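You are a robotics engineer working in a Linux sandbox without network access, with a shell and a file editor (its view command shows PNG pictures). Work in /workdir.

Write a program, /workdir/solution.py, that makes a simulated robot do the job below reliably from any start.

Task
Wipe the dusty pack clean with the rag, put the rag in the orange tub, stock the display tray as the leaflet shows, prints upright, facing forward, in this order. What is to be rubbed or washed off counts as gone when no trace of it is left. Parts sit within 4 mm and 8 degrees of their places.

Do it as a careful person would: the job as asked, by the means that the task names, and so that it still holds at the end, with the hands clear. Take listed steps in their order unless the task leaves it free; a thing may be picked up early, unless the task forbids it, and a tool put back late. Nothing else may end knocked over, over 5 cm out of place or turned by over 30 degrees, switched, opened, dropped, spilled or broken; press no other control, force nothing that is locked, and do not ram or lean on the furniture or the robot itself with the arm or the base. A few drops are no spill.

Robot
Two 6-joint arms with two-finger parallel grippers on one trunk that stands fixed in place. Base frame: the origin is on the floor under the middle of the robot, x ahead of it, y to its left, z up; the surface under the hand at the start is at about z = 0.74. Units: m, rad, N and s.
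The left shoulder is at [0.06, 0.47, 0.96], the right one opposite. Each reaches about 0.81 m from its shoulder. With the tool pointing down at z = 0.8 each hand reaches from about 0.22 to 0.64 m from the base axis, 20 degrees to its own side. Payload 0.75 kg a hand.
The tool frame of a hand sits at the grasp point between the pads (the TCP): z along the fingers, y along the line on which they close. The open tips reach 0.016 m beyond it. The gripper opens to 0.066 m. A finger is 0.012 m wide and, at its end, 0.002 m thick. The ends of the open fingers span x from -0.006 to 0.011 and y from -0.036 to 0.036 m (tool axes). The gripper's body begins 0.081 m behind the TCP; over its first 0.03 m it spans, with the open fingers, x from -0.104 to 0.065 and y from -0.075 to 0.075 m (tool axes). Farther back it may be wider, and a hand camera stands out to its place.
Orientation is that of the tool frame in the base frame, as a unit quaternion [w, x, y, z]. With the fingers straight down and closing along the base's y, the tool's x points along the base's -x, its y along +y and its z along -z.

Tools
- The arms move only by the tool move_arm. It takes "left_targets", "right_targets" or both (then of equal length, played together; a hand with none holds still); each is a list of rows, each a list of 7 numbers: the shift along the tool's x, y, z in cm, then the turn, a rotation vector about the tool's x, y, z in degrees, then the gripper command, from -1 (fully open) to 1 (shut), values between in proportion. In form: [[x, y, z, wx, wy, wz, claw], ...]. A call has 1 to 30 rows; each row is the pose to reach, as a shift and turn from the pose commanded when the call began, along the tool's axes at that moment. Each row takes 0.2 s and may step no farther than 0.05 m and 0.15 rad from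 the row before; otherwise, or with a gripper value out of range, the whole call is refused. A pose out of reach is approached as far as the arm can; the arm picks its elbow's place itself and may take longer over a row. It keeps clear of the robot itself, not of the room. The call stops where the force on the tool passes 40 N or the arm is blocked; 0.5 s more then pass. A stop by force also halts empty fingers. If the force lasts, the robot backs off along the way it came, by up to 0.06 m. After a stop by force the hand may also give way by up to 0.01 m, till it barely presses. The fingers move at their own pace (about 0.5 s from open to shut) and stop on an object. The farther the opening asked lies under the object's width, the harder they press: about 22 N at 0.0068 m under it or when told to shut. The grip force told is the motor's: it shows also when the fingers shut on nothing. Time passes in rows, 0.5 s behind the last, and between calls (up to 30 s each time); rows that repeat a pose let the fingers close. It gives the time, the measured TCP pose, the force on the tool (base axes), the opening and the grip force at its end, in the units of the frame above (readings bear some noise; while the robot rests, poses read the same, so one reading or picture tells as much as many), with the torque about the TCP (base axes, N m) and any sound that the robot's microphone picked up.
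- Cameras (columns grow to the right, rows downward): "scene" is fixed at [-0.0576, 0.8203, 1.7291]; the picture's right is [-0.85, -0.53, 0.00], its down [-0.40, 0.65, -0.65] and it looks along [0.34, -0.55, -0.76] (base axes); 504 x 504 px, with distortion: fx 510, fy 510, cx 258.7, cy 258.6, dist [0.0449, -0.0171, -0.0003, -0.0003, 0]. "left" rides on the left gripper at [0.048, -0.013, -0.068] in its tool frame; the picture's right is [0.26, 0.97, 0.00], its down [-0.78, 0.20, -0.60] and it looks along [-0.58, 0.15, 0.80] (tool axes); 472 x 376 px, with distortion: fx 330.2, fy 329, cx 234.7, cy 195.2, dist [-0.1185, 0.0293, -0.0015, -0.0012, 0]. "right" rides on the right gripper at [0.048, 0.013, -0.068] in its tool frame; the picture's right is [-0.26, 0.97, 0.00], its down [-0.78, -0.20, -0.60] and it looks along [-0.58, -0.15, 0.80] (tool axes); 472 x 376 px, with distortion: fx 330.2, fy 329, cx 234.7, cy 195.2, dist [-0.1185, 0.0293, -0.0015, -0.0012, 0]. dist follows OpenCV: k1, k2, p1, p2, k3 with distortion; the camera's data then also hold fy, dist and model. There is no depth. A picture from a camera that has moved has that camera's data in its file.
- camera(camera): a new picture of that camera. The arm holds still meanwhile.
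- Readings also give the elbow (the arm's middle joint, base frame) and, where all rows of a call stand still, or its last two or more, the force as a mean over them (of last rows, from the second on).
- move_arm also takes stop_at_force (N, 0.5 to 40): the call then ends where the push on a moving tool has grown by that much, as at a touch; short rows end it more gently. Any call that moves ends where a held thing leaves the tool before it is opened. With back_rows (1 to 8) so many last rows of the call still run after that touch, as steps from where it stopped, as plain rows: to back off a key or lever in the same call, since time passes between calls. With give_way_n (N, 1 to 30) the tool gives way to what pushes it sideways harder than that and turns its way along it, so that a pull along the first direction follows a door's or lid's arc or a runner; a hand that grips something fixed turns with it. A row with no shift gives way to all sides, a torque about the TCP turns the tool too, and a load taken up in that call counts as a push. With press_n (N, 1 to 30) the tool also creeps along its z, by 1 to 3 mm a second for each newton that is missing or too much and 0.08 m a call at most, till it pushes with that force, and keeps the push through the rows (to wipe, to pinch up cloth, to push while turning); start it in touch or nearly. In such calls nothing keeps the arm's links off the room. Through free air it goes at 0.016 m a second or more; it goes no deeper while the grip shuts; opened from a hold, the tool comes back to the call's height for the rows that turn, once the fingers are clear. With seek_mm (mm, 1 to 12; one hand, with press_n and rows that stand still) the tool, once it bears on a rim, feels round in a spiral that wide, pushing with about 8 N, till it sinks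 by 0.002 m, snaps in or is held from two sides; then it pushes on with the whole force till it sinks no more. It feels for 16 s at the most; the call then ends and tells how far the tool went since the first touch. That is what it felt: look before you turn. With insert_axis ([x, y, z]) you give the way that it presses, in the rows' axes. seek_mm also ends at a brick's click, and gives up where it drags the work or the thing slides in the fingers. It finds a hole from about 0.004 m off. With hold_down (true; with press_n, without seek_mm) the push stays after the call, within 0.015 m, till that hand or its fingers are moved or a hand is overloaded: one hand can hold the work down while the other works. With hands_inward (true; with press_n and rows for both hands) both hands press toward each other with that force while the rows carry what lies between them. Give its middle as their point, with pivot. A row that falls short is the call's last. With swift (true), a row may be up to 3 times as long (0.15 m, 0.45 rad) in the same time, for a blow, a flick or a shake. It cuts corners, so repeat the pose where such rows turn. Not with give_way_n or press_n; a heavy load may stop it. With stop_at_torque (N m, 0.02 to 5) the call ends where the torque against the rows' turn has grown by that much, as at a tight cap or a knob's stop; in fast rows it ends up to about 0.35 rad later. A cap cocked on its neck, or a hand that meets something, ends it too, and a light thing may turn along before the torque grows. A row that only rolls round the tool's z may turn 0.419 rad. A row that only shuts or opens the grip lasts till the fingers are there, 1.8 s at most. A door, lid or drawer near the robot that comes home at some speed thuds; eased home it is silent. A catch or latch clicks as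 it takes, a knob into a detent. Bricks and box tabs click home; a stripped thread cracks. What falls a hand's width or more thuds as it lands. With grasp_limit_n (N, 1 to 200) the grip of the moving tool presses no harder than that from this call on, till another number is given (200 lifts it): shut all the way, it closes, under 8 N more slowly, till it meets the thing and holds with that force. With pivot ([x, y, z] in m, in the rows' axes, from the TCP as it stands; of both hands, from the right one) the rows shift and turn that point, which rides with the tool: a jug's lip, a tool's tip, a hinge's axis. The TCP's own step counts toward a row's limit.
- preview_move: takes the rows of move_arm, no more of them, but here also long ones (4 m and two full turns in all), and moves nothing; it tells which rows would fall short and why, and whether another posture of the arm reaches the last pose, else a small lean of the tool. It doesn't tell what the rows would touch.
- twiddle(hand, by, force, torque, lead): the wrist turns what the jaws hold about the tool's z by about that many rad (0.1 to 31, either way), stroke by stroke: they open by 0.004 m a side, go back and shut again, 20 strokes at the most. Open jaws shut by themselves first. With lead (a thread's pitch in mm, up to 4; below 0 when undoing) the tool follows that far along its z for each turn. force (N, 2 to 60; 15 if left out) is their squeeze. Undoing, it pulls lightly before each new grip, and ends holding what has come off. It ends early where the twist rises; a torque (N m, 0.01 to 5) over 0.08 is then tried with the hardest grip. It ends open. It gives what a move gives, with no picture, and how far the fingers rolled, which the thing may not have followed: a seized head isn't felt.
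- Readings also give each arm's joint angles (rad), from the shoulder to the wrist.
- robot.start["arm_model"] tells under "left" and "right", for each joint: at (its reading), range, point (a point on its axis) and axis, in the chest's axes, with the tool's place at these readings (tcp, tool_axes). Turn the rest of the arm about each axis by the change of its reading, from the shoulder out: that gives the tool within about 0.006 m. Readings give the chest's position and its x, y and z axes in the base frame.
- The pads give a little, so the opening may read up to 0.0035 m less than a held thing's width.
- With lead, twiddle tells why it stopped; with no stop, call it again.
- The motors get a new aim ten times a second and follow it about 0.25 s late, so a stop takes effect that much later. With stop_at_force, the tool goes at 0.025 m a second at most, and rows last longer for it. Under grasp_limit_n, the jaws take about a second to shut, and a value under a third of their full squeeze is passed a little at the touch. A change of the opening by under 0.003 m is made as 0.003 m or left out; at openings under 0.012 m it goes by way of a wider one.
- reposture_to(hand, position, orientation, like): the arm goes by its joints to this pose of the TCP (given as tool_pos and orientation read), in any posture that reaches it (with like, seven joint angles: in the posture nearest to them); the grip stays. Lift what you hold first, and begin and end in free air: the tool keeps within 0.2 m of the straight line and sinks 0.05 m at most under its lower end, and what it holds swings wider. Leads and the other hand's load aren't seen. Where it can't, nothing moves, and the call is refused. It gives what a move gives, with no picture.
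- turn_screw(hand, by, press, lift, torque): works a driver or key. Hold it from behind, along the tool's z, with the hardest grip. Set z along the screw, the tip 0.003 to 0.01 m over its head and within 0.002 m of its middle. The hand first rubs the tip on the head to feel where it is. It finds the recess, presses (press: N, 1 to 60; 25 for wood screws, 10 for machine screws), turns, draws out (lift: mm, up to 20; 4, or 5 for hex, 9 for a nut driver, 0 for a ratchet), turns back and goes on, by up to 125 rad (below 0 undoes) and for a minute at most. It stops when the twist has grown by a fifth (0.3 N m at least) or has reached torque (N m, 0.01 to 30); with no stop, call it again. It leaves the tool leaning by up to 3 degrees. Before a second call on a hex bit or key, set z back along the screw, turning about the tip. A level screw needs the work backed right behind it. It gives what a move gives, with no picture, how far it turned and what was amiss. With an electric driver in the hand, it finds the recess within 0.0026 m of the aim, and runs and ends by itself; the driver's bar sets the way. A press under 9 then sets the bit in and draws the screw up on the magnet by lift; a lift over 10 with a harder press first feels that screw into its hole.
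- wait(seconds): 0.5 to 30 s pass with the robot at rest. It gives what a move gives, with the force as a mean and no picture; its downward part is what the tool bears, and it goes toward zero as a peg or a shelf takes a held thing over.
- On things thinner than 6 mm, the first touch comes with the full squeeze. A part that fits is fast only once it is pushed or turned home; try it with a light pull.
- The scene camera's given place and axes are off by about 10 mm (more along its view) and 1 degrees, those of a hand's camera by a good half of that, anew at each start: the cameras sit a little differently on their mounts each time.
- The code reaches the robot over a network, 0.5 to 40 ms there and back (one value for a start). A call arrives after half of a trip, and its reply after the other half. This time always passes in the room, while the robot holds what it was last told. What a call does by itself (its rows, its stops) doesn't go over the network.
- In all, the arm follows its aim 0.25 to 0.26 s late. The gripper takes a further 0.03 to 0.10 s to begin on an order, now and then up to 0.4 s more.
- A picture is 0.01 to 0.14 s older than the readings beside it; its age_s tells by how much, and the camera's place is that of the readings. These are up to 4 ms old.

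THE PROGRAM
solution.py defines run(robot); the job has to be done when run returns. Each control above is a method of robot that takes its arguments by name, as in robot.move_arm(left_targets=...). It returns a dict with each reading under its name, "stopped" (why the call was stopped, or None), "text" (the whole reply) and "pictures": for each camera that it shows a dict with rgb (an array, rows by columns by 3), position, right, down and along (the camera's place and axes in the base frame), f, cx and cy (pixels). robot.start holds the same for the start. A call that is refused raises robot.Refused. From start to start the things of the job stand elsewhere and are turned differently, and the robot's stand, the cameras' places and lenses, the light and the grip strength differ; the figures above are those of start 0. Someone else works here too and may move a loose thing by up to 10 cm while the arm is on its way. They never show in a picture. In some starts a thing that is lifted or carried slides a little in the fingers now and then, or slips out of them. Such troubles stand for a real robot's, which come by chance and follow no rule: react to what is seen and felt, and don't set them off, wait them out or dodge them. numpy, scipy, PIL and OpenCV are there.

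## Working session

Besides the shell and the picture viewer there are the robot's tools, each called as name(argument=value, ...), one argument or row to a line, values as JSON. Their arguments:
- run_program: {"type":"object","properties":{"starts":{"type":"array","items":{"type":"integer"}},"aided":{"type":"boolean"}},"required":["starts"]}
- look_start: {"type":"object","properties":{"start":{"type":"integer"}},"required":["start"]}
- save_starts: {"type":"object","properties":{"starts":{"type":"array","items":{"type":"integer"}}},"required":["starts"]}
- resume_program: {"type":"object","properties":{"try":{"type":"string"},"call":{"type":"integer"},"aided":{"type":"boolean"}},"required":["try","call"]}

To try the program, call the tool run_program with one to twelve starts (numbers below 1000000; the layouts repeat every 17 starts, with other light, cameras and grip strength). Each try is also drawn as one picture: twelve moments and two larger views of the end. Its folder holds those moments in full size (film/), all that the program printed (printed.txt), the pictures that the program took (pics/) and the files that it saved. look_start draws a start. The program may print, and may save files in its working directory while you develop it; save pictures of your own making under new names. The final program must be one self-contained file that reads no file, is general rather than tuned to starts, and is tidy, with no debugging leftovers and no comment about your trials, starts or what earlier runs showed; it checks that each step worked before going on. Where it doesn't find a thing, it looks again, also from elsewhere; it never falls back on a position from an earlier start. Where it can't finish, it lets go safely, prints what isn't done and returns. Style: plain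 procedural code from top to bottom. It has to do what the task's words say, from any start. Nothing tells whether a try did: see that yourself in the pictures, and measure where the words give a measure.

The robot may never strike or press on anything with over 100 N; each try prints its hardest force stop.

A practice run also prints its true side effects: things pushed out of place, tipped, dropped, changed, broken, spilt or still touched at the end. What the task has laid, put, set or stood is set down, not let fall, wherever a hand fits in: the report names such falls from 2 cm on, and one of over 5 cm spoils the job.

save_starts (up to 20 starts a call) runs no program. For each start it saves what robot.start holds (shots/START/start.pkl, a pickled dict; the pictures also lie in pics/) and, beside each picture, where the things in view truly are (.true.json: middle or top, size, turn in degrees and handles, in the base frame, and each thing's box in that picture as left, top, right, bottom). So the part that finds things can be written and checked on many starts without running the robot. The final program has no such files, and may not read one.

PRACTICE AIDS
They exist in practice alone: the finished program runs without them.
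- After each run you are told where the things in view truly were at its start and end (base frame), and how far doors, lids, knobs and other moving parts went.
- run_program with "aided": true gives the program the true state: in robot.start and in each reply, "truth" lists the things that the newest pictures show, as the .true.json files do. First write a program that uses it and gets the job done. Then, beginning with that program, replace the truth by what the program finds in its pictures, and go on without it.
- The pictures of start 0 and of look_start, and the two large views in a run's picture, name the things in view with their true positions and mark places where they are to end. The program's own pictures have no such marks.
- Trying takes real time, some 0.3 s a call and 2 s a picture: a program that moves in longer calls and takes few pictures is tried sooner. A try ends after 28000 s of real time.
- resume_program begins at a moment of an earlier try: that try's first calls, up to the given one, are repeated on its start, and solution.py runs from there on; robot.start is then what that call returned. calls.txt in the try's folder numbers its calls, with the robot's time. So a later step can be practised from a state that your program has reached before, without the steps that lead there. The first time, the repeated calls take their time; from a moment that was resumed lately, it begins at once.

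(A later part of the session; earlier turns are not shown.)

```bash
cd /workdir && ls && wc -l src/* && cat final.sh && cat mk.sh && cat dryn.sh
```

```text
__pycache__
dev
dry.sh
dryn.sh
final.sh
mk.sh
mont.py
notes.txt
pics
runs
shots
solution.py
src
start0
tmp
   188 src/s1_geom.py
   162 src/s2_shapes.py
   437 src/s3_est.py
   294 src/s4_motion.py
   290 src/s5_find.py
   300 src/s6_grip.py
   150 src/s7_wipe.py
   371 src/s7z_loose.py
   262 src/s8_stock.py
   119 src/s9_run.py
  2573 total
#!/bin/bash
# final.sh: build solution.py without the note(...) lines
cd /workdir; cat src/s[1-9]*.py | grep -v -E '^\s*note\(' | cat -s | python3 -c "
import re,sys
s=sys.stdin.read()
s=re.sub(r'\n+(def |class |# -----)',r'\n\n\n\1',s)
s=re.sub(r'(# -----[^\n]*)\n+',r'\1\n\n',s)
s=re.sub(r'(\n    [^\n]*)\n\n(?=[A-Z_]+(, [A-Z_]+)* = )',lambda m:m.group(0) if m.group(1).rstrip().endswith(('}',']','\"\"\"')) and 'return' not in m.group(1) else m.group(1)+'\n\n\n',s)
open('solution.py','w').write(s.rstrip()+'\n')"
python3 -m py_compile solution.py; wc -l solution.py
#!/bin/bash
# mk.sh [extra files]: build solution.py from src + extras
cd /workdir; cat src/s[1-9]*.py "$@" > solution.py
#!/bin/bash
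cd /workdir; export OMP_NUM_THREADS=1 NOISE=1
python dev/dry.py "list($1)[::2]" > tmp/n0.txt 2>&1 &
python dev/dry.py "list($1)[1::2]" > tmp/n1.txt 2>&1; wait
cat tmp/n0.txt tmp/n1.txt | grep -c '^=='; cat tmp/n0.txt tmp/n1.txt | awk '/^==/{h=$2" L"($2%17);next} !/^   moved/{print h,$0}' | cut -c1-220
```

```bash
cd /workdir && cat src/s8_stock.py
```

```text
# ---------------------------------------------------------------- racks

def lane(colour):
    return where("tray") @ shift(LANES[colour], 0, TRAY_FLOOR)


def sits(name, seat, distance, degrees):
    d = nudge_of(inv(seat) @ where(name))
    return bool((abs(d) < spread_of(distance, degrees)).all())


def watch_tray(name):
    """Fit the thing in the right hand and the tray under it; gives whether the thing was seen."""
    unsettle(name, "right", 0.0004, 0.8)
    view = snap("left")
    confirm(view, "tray")
    return len(outline(view, name)[0]) >= 30 and refit(view, name, pinch_point(name, "right"))


def rests(name, parent, seat, spread, cameras):
    """Whether the pictures bear out that a thing just let go rests in its seat."""
    enter(name, parent, inv(where(parent)) @ seat, spread)
    fits = []
    for camera in cameras:
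        view = snap(camera)
        confirm(view, "tray")
        fits.append(agreement(view, [name]))
    note("rests", name, str(fits), show(inv(seat) @ where(name)))
    return sum(count * (share - 0.5) for count, share in fits) > 0


def rack_way(M):
    return [M, shift(z=0.075) @ M]


def pick_rack(name, onward):
    G = choose("right", name, rack_grasps(), rack_way(where(name)) + rack_way(onward), 0.064)
    travel("right", rack_way(where(name))[1] @ G, 0.064)
    confirm(snap("right"), name)
    if not 0.044 < close_on("right", name, G, 20, shift(z=0.022) @ G, "right") < 0.057:
        raise Trouble(f"the {name} is not in the fingers")
    seize(name, "right", G, 2.5)
    glide("right", rack_way(where("right"))[1:])
    refit(snap("right"), name, pinch_point(name, "right"))


def serves(name, *places):
    """Whether one grasp on a rack serves at all these places."""
    return any(True for _ in ranked("right", rack_grasps(), sum(map(rack_way, places), []), 0.064, [name]))


def turn_rack(name, goal):
    """Set a rack down on a free spot nearby, turned so that it can be carried to the goal from there."""
    here, around = where(name), obstacles("right", [name], False)[0]
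    spots = [(abs(turned) / 900 + np.hypot(x - here[0, 3], y - here[1, 3]), on_table(x, y, yaw_of(here) + turned * DEG))
             for x, y, turned in np.mgrid[0.36:0.6:0.04, -0.64:-0.2:0.04, -150:181:30].reshape(3, -1).T]
    for _, M in sorted(spots, key=lambda spot: spot[0]):
        if gap_round(name, M, around) > 0.02 and serves(name, M, goal) and serves(name, here, M):
            pick_rack(name, M)
            travel("right", tool_for(name, "right", rack_way(M)[1]))
            glide("right", [tool_for(name, "right", M @ shift(z=-0.002))], 0.03)
            let_go(name, "right", None, 0.064, 0.08)
            put(name, *M[:2, 3], yaw_of(M), flat(0.004, 3))
            note("rack turned", show(inv(here) @ M))
            return check(name)
    raise Trouble(f"there is no spot to turn the {name}")


def set_rack(colour):
    name = colour + " rack"
    if S.things[name].parent != "right":
        check(name)
        if sits(name, lane(colour), 0.003, 3):
            return hand_to(name, "tray", np.zeros(6))
        if not serves(name, where(name), lane(colour)):
            turn_rack(name, lane(colour))
        pick_rack(name, lane(colour))
    travel("right", tool_for(name, "right", rack_way(lane(colour))[1]))
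    unsettle(name, "right", 0.001, 2)
    confirm(inspect(name, "right", face("left", lane(colour), (0, 0, 0.07))), "tray")
    for height in (0.06, 0.022, 0.004):
        watch_tray(name)
        bring(name, "right", lane(colour) @ shift(z=height), (0, 0, 0))
    glide("right", [tool_for(name, "right", lane(colour) @ shift(z=-0.003))], 0.03)
    watch_tray(name)
    note("rack down", show(inv(lane(colour)) @ where(name)))
    if not sits(name, lane(colour), 0.004, 4):
        glide("right", rack_way(where("right"))[1:])
        raise Trouble(f"the {name} does not go down")
    let_go(name, "right", "tray", 0.064, 0.08)
    if not (rests(name, "tray", lane(colour), flat(0.0012, 0.7), SIDE) and sits(name, lane(colour), 0.003, 3)):
        raise Lost(name)
    park("left")


# ---------------------------------------------------------------- packs

def sort_packs():
    """The packs for each rack, by the colour of the stripes on their seals.

    They are taken front first, but the one nearest to the left hand stays to the last."""
    purple = dict.fromkeys(PACKS, 0.0)
    for turned in (0, 25):
        view = look("left", "carton", turned)
        confirm(view, "carton")
        for name in PACKS:
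            stripes = np.array([part.mean(0) for part in S.things[name].form.sought])
            uv = pixels(view, apply(where(name, view.camera), stripes))[None]
            purple[name] += (2 * sample(view.colours["purple"], uv) - sample(view.colours["print"], uv)).mean()
    note("purple", str({k[-1]: round(float(v), 2) for k, v in purple.items()}))
    by_colour = sorted(PACKS, key=purple.get)
    S.packs = {}
    for colour, names in (("purple", by_colour[4:]), ("blue", by_colour[:4])):
        S.packs[colour] = sorted(names, key=lambda name: (name == PACKS[0], PACKS.index(name) % 4))
        S.paint.update(dict.fromkeys(names, pack_paint(INK[colour])))


def draw_carton_near(name):
    """Bring the packs within the left hand's reach, once it needs to be and the fins to pull by are free."""
    tools = {other: inv(where("carton")) @ upright(other) @ CLEAR_OF_FINS @ grasp((-0.016, 0, 0.032), -55, 12)
             for other in members("carton")}
    if len(tools) > 1 and PACKS[1] not in tools and stretch("left", where("carton"), [tools[name]]) > REACH:
        bring_within_reach("carton", list(tools.values()))


def pick_pack(name):
    """Draw a pack out of its slot in the carton with the left hand."""
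    way, around = pack_way(where(name)), obstacles("left", [name], False)
    grasps = [(cost, G) for cost, G in pack_grasps("left") if burden("left", [way[0] @ G]) < np.inf]
    grasps = [(cost + 400 * max(0.006 - room("left", [way[0] @ G], PACK_GAP, around), 0), G) for cost, G in grasps]
    G = choose("left", name, grasps, way + [MEETING], PACK_GAP, PACKS)
    travel("left", where(name) @ shift(z=0.05) @ G, PACK_GAP)
    if not watch_carton(name, "right"):
        raise Moved("carton")
    close_on("left", name, G, PACK_FORCE, shift(z=0.036) @ G, "right")
    note("pack gripped", name, show(G))
    if not holds_well(name, "left", G):
        raise Lost(name)
    way = pack_way(where(name))
    seize(name, "left", G, (3, 2, 3))
    glide("left", [tool_for(name, "left", M) for M in way[1:]], 0.05)


def insert_pack(name, rack, k):
    def seat(M=np.eye(4)):
        """The slot, drawn half way toward the middle of the tray's lane."""
        return where(rack) @ slot(k, (LANES[rack.split()[0]] - where(rack, "tray")[0, 3]) / 2) @ M

    foot = (0, 0, -0.06)
    travel("right", tool_for(name, "right", seat(CLEAR_OF_PACKS)))
    unsettle(name, "right", 0.001, 3)
    confirm(inspect(name, "right", face("left", where(name), foot)), "tray")
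    confirm(snap("right"), "tray")
    glide("right", [tool_for(name, "right", seat(CLEAR_OF_FINS))])
    for _ in range(3):
        bring(name, "right", seat(shift(z=0.04)), foot)
        watch_tray(name)
        if abs(apply(inv(seat()) @ where(name), foot)[0]) < 0.0013 and sits(name, seat(shift(z=0.04)), 0.005, (5, 2.5, 5)):
            break
    glide("right", [tool_for(name, "right", seat())], 0.03)
    if sits(name, seat(), (0.004, 0.007, 0.015), (10, 5, 8)):
        settle("right", tool_for(name, "right", seat()), apply(where(name, "right"), foot), 0.004, 2)
    watch_tray(name)
    note("pack down", show(inv(seat()) @ where(name)))
    if not sits(name, seat(), (0.004, 0.007, 0.01), (10, 5, 8)):
        glide("right", [seat(CLEAR_OF_FINS) @ inv(seat()) @ where("right")])
        raise Trouble(f"{name} does not go down")
    let_go(name, "right", rack, PACK_GAP, 0.06)
    if not rests(name, rack, seat(rx(-1.5 * DEG)), spread_of((0.0015, 0.0007, 0.0007), (1, 0.5, 0.7)), ["left"]):
        raise Lost(name)
    park("left")


def stock_pack(colour, turn_no):
    """Stock a rack with its next pack, from the rear slot to the front one."""
    name, rack, k = S.packs[colour][turn_no], colour + " rack", 3 - turn_no
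    if S.things[name].parent is None and sits(name, where(rack) @ slot(k), (0.0035, 0.005, 0.0035), 6):
        return hand_to(name, rack, np.zeros(6))
    if S.things[name].parent is None and (abs(where(name, "carton")[:2, 3]) < (0.1, 0.085)).all():
        hand_to(name, "carton", np.zeros(6))
    if S.things[name].parent == "carton":
        park("right")
        draw_carton_near(name)
        if name not in S.tumbled and any(sits(name, seat, 0.007, 9) for seat in seats_for(name)[:8]):
            pick_pack(name)
    fetch(name, pack_grasps("right"), pack_way(where(rack) @ slot(k)))
    insert_pack(name, rack, k)


# ---------------------------------------------------------------- sign and tickets

def socket(name):
    return where("tray") @ shift(*np.array(SOCKETS[name]) / 1000, 0.0345)


def card_way(M):
    return [M, M @ shift(z=0.04)]


def pick_card(name):
    check("block")
    G = choose("right", name, card_grasps(name), card_way(where(name)) + card_way(socket(name)), 0.025)
    travel("right", card_way(where(name))[1] @ G, 0.025)
    close_on("right", name, G, 200, shift(z=0.022) @ G, None if name == "sign" else "right")
    if not holds_well(name, "right", G):
        raise Lost(name)
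    seize(name, "right", G, (1, 1.5, 1))
    glide("right", [tool_for(name, "right", card_way(where(name))[1])], 0.04)


def plug_card(name):
    """Hold a card's stem just over its socket and try it gently, allowing for each miss, until it goes in."""
    if S.things[name].parent is None and sits(name, socket(name), 0.003, 6):
        return hand_to(name, "tray", np.zeros(6))
    if S.things[name].parent is None and sits(name, where("block") @ holder(name), 0.003, 6):
        enter_in_block(name)
    if S.things[name].parent == "block":
        pick_card(name)
    fetch(name, card_grasps(name), card_way(socket(name)))
    if name != "sign":
        S.things[name].form = label_shape()
    travel("right", tool_for(name, "right", card_way(socket(name))[1]))
    views = face("left", socket(name), (0, 0, 0.06 if name == "sign" else 0.03))
    confirm(inspect(name, "right", views), "tray")
    confirm(snap("right"), "tray")
    bring(name, "right", socket(name) @ shift(z=0.027), (0, 0, 0), 0.03)
    confirm(inspect(name, "right", views), "tray")
    lead = np.zeros(2)
    for misses in range(5):
        bring(name, "right", socket(name) @ shift(z=0.0225), (0, 0, 0), 0.03, 0.0006, 5)
        note("at mouth", show(inv(socket(name)) @ where(name)))
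        glide("right", [tool_for(name, "right", socket(name) @ shift(*lead, 0.013))], 0.02)
        miss = (inv(socket(name)) @ where(name))[:3, 3]
        note("tried", show(inv(socket(name)) @ where(name)))
        if miss[2] < 0.0172:
            glide("right", [tool_for(name, "right", socket(name) @ shift(z=-0.003))], 0.02)
            break
        lead = np.clip(lead - 0.6 * miss[:2], -0.003, 0.003)
        glide("right", [tool_for(name, "right", socket(name) @ shift(z=0.026))], 0.03)
        if not watch_tray(name) or misses:
            confirm(inspect(name, "right", views), "tray")
    watch_tray(name)
    note("card down", show(inv(socket(name)) @ where(name)), str(S.reply["right_force"]))
    if not sits(name, socket(name), (0.004, 0.004, 0.004), 6):
        glide("right", [tool_for(name, "right", card_way(socket(name))[1])], 0.04)
        unsettle(name, "right", 0.001, 2)
        raise Trouble(f"the {name} does not go in")
    let_go(name, "right", "tray", 0.025, 0.04)
    if not rests(name, "tray", socket(name), spread_of(0.0007, (2.5, 1.5, 2)), ["left"]):
        raise Lost(name)
    park("left")


def draw_tray_near():
    """Bring the far end of the tray within the right hand's reach."""
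    for hand in SIDE:
        park(hand)
    bring_within_reach("tray", [
        shift(LANES["purple"]) @ slot(3) @ CLEAR_OF_FINS @ grasp((0.016, 0, 0.032), 45, 8),
        shift(0, 0.1123, 0.075) @ grasp((0.03, 0, 0.132), 60)])
```

```bash
cd /workdir && cat src/s6_grip.py src/s9_run.py
```

```text
# ---------------------------------------------------------------- ways to take hold

TIP = np.array([0.0035, 0, 0.016])
REACH = 0.594
LANES = {"purple": -0.052, "blue": 0.052}


def grasp(point, lean=0, pitch=0, flip=0):
    """A tool pose, in a thing's frame, with the fingertips at that point and closing along its y.

    The hand leans so many degrees to the thing's right, and pitches so many to its front."""
    return pose(point) @ rx(pitch * DEG) @ ry(lean * DEG) @ DOWN @ rz(flip * np.pi) @ pose(-TIP)


def rack_grasps():
    """Across two neighbouring fins."""
    return [(abs(lean) / 50 + abs(pitch + 4) / 25, grasp((0, y, 0.039), lean, pitch, flip))
            for y in (-0.016, 0.02) for lean in range(-50, 51, 10) for pitch in (4, -4, -14) for flip in (0, 1)]


def pack_grasps(hand):
    """By the upper corner on the hand's own side, which leaves the other corner to the other hand."""
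    side = -SIDE[hand]
    return [(abs(lean - 35) / 30 + (pitch / 16) ** 2, grasp((0.016 * side, 0, 0.032), lean * side, pitch, flip))
            for lean in (25, 35, 45, 55, 62) for pitch in (0, 8, 15, 22) for flip in (0, 1)]


def card_grasps(name):
    top = CARDS[name][-1] / 1000
    aside = 0.03 * (name == "sign")
    return [(abs(lean) / 50, grasp((aside * np.sin(lean * DEG), 0, top - 0.018), lean, 0, flip))
            for lean in range(-30, 61, 10) for flip in (0, 1)]


def any_pinches(name):
    """By the faces of a pack or a card, from all round."""
    if name in PACKS:
        spots = [(x, z, np.arctan2(2 * x, z)) for x, z in grid((-0.016, 0, 0.016), (-0.032, 0, 0.032)) if x or z]
    else:
        half, bottom, top = np.array(CARDS[name][1:]) / 1000
        spots = [(0, top - 0.018, 0), (0, min(0.6 * bottom, 0.025), np.pi)]
        spots += [(side * (half - 0.016), (bottom + top) / 2, side * np.pi / 2) for side in (-1, 1)]
    return [(abs(lean) / 40 + (pitch / 16) ** 2, shift(x, 0, z) @ ry(outward) @ grasp((0, 0, 0), lean, pitch, flip))
            for x, z, outward in spots for lean in (-40, -20, 0, 20, 40) for flip in (0, 1)
            for pitch in ((0, -12, 12, -22, 22) if name in PACKS else (0,))]


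def edge_grasps(name):
    """Across the plate or the stem of a lying card, from its front or its back."""
    half, bottom, top = np.array(CARDS[name][1:]) / 1000
    level = (bottom + top) / 2
    spots = [(1.0, side * 0.68 * half, level, 0) for side in (-1, 1)]
    spots += [(0.3 - z, 0, z, 90) for z in (0.085, 0.06, 0.035, 0.012)] if name == "sign" else [
        (0, 0, level, 90), (0.5, 0, 0.011, 90)]
    return [(cost + abs(lean) / 8, shift(x, 0, z) @ ry(turned * DEG) @ grasp((0, 0, 0), lean, pitch, flip))
            for cost, x, z, turned in spots for pitch in (-90, 90) for lean in (0, -12, 12) for flip in (0, 1)]


def thickness(name, G):
    """How thick a flat thing is between the fingertips of that grasp."""
    point, across = apply(G, TIP) * (1, 0, 1), G[:3, 1]
    return 0.2 - sum(first_hits(S.things[name].form.solid, point + 0.1 * way, -way[None])[0] for way in (across, -across))


def rim_grasps():
    """On the tray's rim, along its flaring wall and away from its sockets."""
    sides = ((0.098, (0,)), (0.112, (-0.07, 0, 0.07)), (0.098, (-0.07, 0.07)), (0.112, (-0.07, 0, 0.07)))
    places = [rz(k * np.pi / 2) @ shift(x, -reach) for k, (reach, spots) in enumerate(sides) for x in spots]
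    return [(abs(lean) / 50 + (pitch - 13) / 10 + norm(place[:2, 3]) * 10, place @ grasp((0, 0, 0.034), lean, pitch, flip))
            for place in places for lean in (-30, -15, 0, 15, 30, 45) for pitch in (13, 17) for flip in (0, 1)]


def fin_grasps():
    """Across the two front fins of the carton's left lane."""
    return [(abs(lean) / 100 + abs(pitch + 4) / 25 + abs(x) * 10, grasp((x, -0.052, 0.039), lean, pitch, flip))
            for x in (-0.06, -0.075) for lean in range(-65, -30, 10) for pitch in (4, -4, -14) for flip in (0, 1)]


def burden(hand, poses):
    """The worst strain over tool poses; infinite if one is out of reach."""
    worst = 0
    for M in poses:
        q = angles_for(hand, M)
        if q is None:
            return np.inf
        worst = max(worst, strain(q))
    return worst


def room(hand, poses, opening, around):
    points = hand_points(hand, opening, False)
    return min(clearance(hand, angles_for(hand, M), points, around, 0.008) for M in poses)


def ranked(hand, grasps, places, opening, skip=(), least=0.008):
    """The grasps that serve at all these poses of a thing, the best first."""
    around = obstacles(hand, skip, False)
    options = [(cost + burden(hand, [M @ G for M in places]), G) for cost, G in grasps]
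    for cost, G in sorted(options, key=lambda option: option[0]):
        if cost < np.inf and room(hand, [M @ G for M in places], opening, around) > least:
            yield G


def choose(hand, name, grasps, places, opening, skip=()):
    for least in (0.008, 0.005):
        for G in ranked(hand, grasps, places, opening, [name, *skip], least):
            return G
    raise Trouble(f"the {hand} hand has no way to hold the {name}")


# ---------------------------------------------------------------- taking, watching and letting go

def root_of(name):
    parent = S.things[name].parent
    return name if parent is None else root_of(parent)


def confirm(view, name, reach=0.008, degrees=3):
    """Fit a thing at rest; break off where the view shows that a standing one has been moved by more than so much."""
    if name not in STANDING:
        return lock_on(view, [name], 20) > 0
    loosen(name, flat(0.0005, 0.3))
    least = STANDING[name][4] / 2
    if lock_on(view, members(name), least) or (name == "tray" and lock_on(view, [name], least)):
        return True
    count, share = agreement(view, members(name))
    if count >= least and (share > 0.7 or relock(view, name, reach, degrees)):
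        return True
    if count >= least and share < 0.3:
        raise Moved(name)
    return False


def refit(view, name, pivot, least=30):
    """Fit a thing that may have slid or turned about a point, in the plane of the pads."""
    if lock_on(view, [name], least) or holds_true(view, [name], least):
        return True
    if name in STANDING:  # a rack's fins are all alike, so most of it has to show
        least = 90
    turns = [pose(pivot) @ rx(tilt) @ ry(angle) @ pose(-pivot) for tilt, angle in grid(steps_to(16, 8), steps_to(39, 3)) * DEG]
    slides = grid(steps_to(0.014, 0.0028), [0], steps_to(0.02, 0.0028))
    memory = remember()
    for D in best_matches(view, name, [name], turns, slides, 0.0017)[:5]:
        thing = S.things[name]
        enter(name, thing.parent, where(name, thing.parent) @ D, spread_of((0.004, 0.003, 0.004), (5, 4, 5)))
        if lock_on(view, [name], least, [10, 10, 7, 7, 5, 5, 3, 3, 3]):
            return True
        restore(memory)
    return False


def pinch_point(name, hand):
    return apply(where(hand, name), TIP)


def loosen_about(name, point, distance, degrees):
    A, at = adjoint(pose(point)), S.things[name].at
    S.P[at, at] += A @ np.diag(spread_of(distance, degrees) ** 2) @ A.T


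def unsettle(name, hand, distance, degrees):
    """A held thing may have shifted and turned about the fingertips."""
    loosen_about(name, pinch_point(name, hand), distance, degrees)


def face(hand, M, point, flatter=0):
    """Turn the hand's camera to a point in the frame M, from its front and the hand's own side.

    Goes from one standpoint to the next as long as it is asked to."""
    standpoints = [(35, 32, 0.25), (10, 32, 0.25), (50, 32, 0.25), (20, 42, 0.25), (35, 45, 0.27), (60, 25, 0.25),
                   (50, 45, 0.29), (0, 42, 0.25), (-20, 40, 0.25), (-45, 35, 0.27),
                   (45, 28, 0.33), (25, 28, 0.33), (60, 28, 0.34), (45, 22, 0.42), (30, 22, 0.42)]
    for aside, dip, distance in standpoints:
        if aim_camera(hand, apply(M, point), distance, slant(yaw_of(M) + (90 - SIDE[hand] * aside) * DEG, dip - flatter)):
            yield snap(hand)


def inspect(name, hand, views):
    """Measure, from the next standpoint that serves, how a thing sits in the fingers."""
    for _, view in zip(range(4), views):
        if refit(view, name, pinch_point(name, hand)):
            return view
    raise Trouble(f"the {name} is not seen in the {hand} hand")


def close_on(hand, name, G, force, entry, camera=None):
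    """Move in round a thing and grip it; look and true up at the entry pose, where the fingers pass its edge."""
    glide(hand, [where(name) @ entry])
    if camera:
        confirm(snap(camera), root_of(name))
    settle(hand, where(name) @ entry, TIP, 0.0015, 2)
    glide(hand, [where(name) @ G], 0.04)
    settle(hand, where(name) @ G, TIP, 0.0015, 1)
    return pinch(hand, force)


def seize(name, hand, G, degrees):
    """From now on the thing rides with the fingers, which have centred it between them."""
    across = np.eye(3)[abs(G[:3, 1]).argmax()]
    aside = across * (across @ (pinch_point(name, hand) - apply(G, TIP)))
    enter(name, hand, where(name, hand) @ pose(aside), np.zeros(6))
    unsettle(name, hand, (0.0015, 0.0005, 0.0015), degrees)


def tool_for(name, hand, M):
    """The tool pose that brings the held thing to M."""
    return M @ where(hand, name)


def bring(name, hand, M, point, speed=0.05, within=0.0008, tries=3):
    """Move a held thing straight to M, and true up one of its points."""
    glide(hand, [tool_for(name, hand, M)], speed)
    return settle(hand, tool_for(name, hand, M), apply(where(name, hand), point), within, tries)


def let_go(name, hand, parent, opening, rise):
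    set_grip(hand, opening)
    hand_to(name, parent, spread_of(0.001, 1.5))
    glide(hand, [where(name) @ shift(z=rise) @ where(hand, name)])


# ---------------------------------------------------------------- sliding the tray and the carton within reach

SLIDING = {"tray": ("right", rim_grasps, 0.029), "carton": ("left", fin_grasps, 0.064)}


def gap_round(name, M, around):
    """The least distance of a thing at M from the obstacles."""
    X, least = apply(M, S.things[name].form.skin[::3]), np.inf
    for into, form in around:
        local = apply(into, X)
        local = local[norm(local - form.middle, axis=1) < form.radius + 0.03]
        if len(local):
            least = min(least, (form.solid[..., :3] @ local.T + form.solid[..., 3:]).max(1).min())
    return least


def way_to(name, goal):
    return [between(where(name), goal, share) for share in np.linspace(0, 1, 7)]


def slide(name, goal):
    """Drag a standing thing over the table, then see where it is."""
    hand, grasps, opening = SLIDING[name]
    here, back, around = where(name), shift(z=-0.07), obstacles(hand, arms=False)
    grasps = [(cost, G, room(hand, [here @ G, here @ G @ back], opening, around)) for cost, G in grasps()
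              if burden(hand, [here @ G, here @ G @ back, goal @ G @ back]) < np.inf]
    grasps = [(cost + 1000 * max(0.0085 - gap, 0), G) for cost, G, gap in grasps if gap > 0.005]
    G = choose(hand, name, grasps, way_to(name, goal), opening, family(name))
    travel(hand, here @ G @ back, opening)
    confirm(snap(hand), name)
    width = close_on(hand, name, G, 24, G @ shift(z=-0.032), hand)
    note("slide", name, width, show(G), show(inv(here) @ goal))
    if width > 0.002:
        glide(hand, [M @ G for M in way_to(name, goal)[1:]], 0.03)
    M = where(hand) @ inv(G)
    put(name, *M[:2, 3], yaw_of(M), flat(0.006, 4))
    set_grip(hand, opening)
    glide(hand, [where(hand) @ back])
    park(hand)
    check(name, hand)
    note("slid", show(inv(goal) @ where(name)))


def stretch(hand, M, tools):
    """How far from the shoulder the wrist is at the farthest of these tool poses on a thing at M."""
    return norm(apply(M, np.array(tools)[:, :3] @ (0, 0, -HAND, 1)) - SHOULDER[hand], axis=1).max()


def bring_within_reach(name, tools):
    """Slide and turn a thing as little as will do for the hand to reach these tool poses on it."""
    hand = SLIDING[name][0]
    if stretch(hand, where(name), tools) < REACH:
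        return
    check(name, hand)
    here, around, options = where(name), obstacles(hand, family(name), False)[0], []
    for dx, dy, angle in np.mgrid[-0.07:0.031:0.01, -0.07:0.071:0.01, -51:52:3].reshape(3, -1).T:
        M = shift(dx, dy) @ here @ rz(angle * DEG)
        options.append((max(stretch(hand, M, tools) - REACH + 0.016, 0) * 100 + (np.hypot(dx, dy) / 0.08) ** 2 + (angle / 50) ** 2, M))
    for _, M in sorted(options, key=lambda option: option[0]):
        if all(gap_round(name, step, around) > 0.012 for step in way_to(name, M)[:1:-1]):
            slide(name, M)
            if stretch(hand, where(name), tools) > max(REACH, stretch(hand, M, tools) + 0.01):
                raise Trouble(f"the {name} has not followed")
            return
    raise Trouble(f"there is no room to move the {name}")


def put_back(name):
    """Slide a thing back to where it stood at first, unless it is close to that."""
    def astray():
        d = nudge_of(inv(S.home[name]) @ where(name))
        return norm(d[:3]) > 0.03 or norm(d[3:]) > 20 * DEG

    if astray():
        slide(name, S.home[name])
        if astray():
            raise Trouble(f"the {name} is not back in its place")


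# ---------------------------------------------------------------- the job

def take_note_of(trouble):
    """Forget the place of whatever the trouble has shown to be elsewhere."""
    names = held(trouble.args[0]) if isinstance(trouble, Dropped) else trouble.args * isinstance(trouble, (Moved, Lost))
    for name in names:
        if name == "rag":
            S.rag_held = False
            continue
        note("forget", name, show(where(name)))
        hand_to(name, None, np.zeros(6))
        mark(name, False)
        if name in STANDING:
            S.things[name].pose = on_table(*where(name)[:2, 3], yaw_of(where(name)))
        elif name in CARDS:
            S.things[name].form = card_shape(INK[name.split()[0]], *CARDS[name][1:])


def lift_clear(hand):
    """Take the rag out of the cameras' way; draw any other held thing out of its slot, if it is in one."""
    name = held(hand)[0]
    if name == "rag":
        follow(hand, line(hand, pose((0, 0, max(TABLE + 0.22 - where(hand)[2, 3], 0))) @ where(hand), 0.1) or [])
        park(hand)
    elif clearance(hand, S.goal[hand], hand_points(hand, S.opening[hand]), obstacles(hand)) < 0.004:
        up = where(name)[:3, 2] if where(name)[2, 2] > 0.9 else np.array([0, 0, 1])
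        follow(hand, line(hand, pose(0.05 * up) @ where(hand), 0.04) or [])


def recover():
    """Take the hands out from among the things, and find again all that has been seen before and is missing."""
    for hand in sorted(SIDE, key=lambda hand: bool(held(hand))):
        (lift_clear if held(hand) else withdraw)(hand)
    for name in S.home:
        if not S.things[name].known:
            find(name)
    for name in PACKS + list(CARDS):
        if S.things[name].parent is None and not S.things[name].known:
            locate(name)


def attempt(step, *arguments):
    """Do a step; after trouble, sort things out and go on from where they are. Gives whether it got done."""
    troubles = []
    while len(troubles) < 12 and max(map(troubles.count, troubles), default=0) < 4:
        try:
            if troubles:
                recover()
            step(*arguments)
            return True
        except (Trouble, S.robot.Refused, np.linalg.LinAlgError) as trouble:
            troubles.append(f"{type(trouble).__name__}: {trouble}")
            print(f"{step.__name__}: {troubles[-1]}")
            take_note_of(trouble)
    return False


def set_down(hand):
    """Lower what a hand holds to a free spot of the table, as flat as the hand allows, and let go."""
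    name, options = held(hand)[0], []
    G, middle = where(hand, name), S.things[name].form.middle
    points, around = hand_points(hand, S.opening[hand]), obstacles(hand)
    tilts = (0, -50, 50, -90, 90) if name in S.paint else (0,)
    for x, y, yaw, tilt in grid(np.arange(0.42, 0.65, 0.04), np.arange(-0.54, 0.42, 0.05), np.arange(0, 360, 45), tilts):
        M = on_table(x, y, yaw * DEG) @ rx(tilt * DEG)
        M = shift(z=TABLE + 0.002 - apply(M @ G, points)[:, 2].min()) @ M
        options.append((apply(M, middle)[2] + norm((M - where(hand))[:2, 3]) / 20, M @ G))
    for _, tool in sorted(options, key=lambda option: option[0]):
        above = shift(z=0.12) @ tool
        if burden(hand, [tool, above]) < 1 and clearance(hand, angles_for(hand, tool), points, around) > 0.0015:
            travel(hand, above)
            glide(hand, [shift(z=-0.003) @ tool], 0.04)
            set_grip(hand, S.wide[hand])
            take_note_of(Dropped(hand))
            return
    raise Trouble(f"there is no free spot for the {name}")


def clear_hands():
    """Lay down whatever is still held, and park both hands."""
    if len(S.home) == len(STANDING):
        S.floor = TABLE
        for name in STANDING:
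            mark(name, True)
    for hand in sorted(SIDE, key=lambda hand: bool(held(hand))):
        try:
            if held(hand):
                lift_clear(hand)
            if held(hand) == ["rag"]:
                put_rag_away()
            elif held(hand):
                set_down(hand)
            withdraw(hand)
        except (Trouble, S.robot.Refused) as trouble:
            print(f"The {hand} hand is not clear: {trouble}")


def run(robot):
    begin(robot)
    list_things()
    job = [("look round", calibrate), ("find the things", survey), ("tell the packs apart", sort_packs),
           ("wipe the dusty pack", wipe), ("put the rag in the tub", put_rag_away), ("draw the tray near", draw_tray_near)]
    job += [(f"set the {colour} rack", set_rack, colour) for colour in LANES]
    job += [(f"stock {colour} pack {k + 1}", stock_pack, colour, k) for colour in LANES for k in range(4)]
    job.insert(-1, ("put the carton back", put_back, "carton"))
    job += [("plug in the sign", plug_card, "sign"), ("put the tray back", put_back, "tray")]
    job += [(f"plug in the {colour} ticket", plug_card, colour + " ticket") for colour in LANES]
    undone = []
    while job:
        words, step, *arguments = job.pop(0)
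        if not attempt(step, *arguments):
            undone.append(words)
            if step is not put_back:
                break
    clear_hands()
    undone += [words for words, *_ in job]
    print("Not done: " + ", ".join(undone) if undone else "The job is done.")
```

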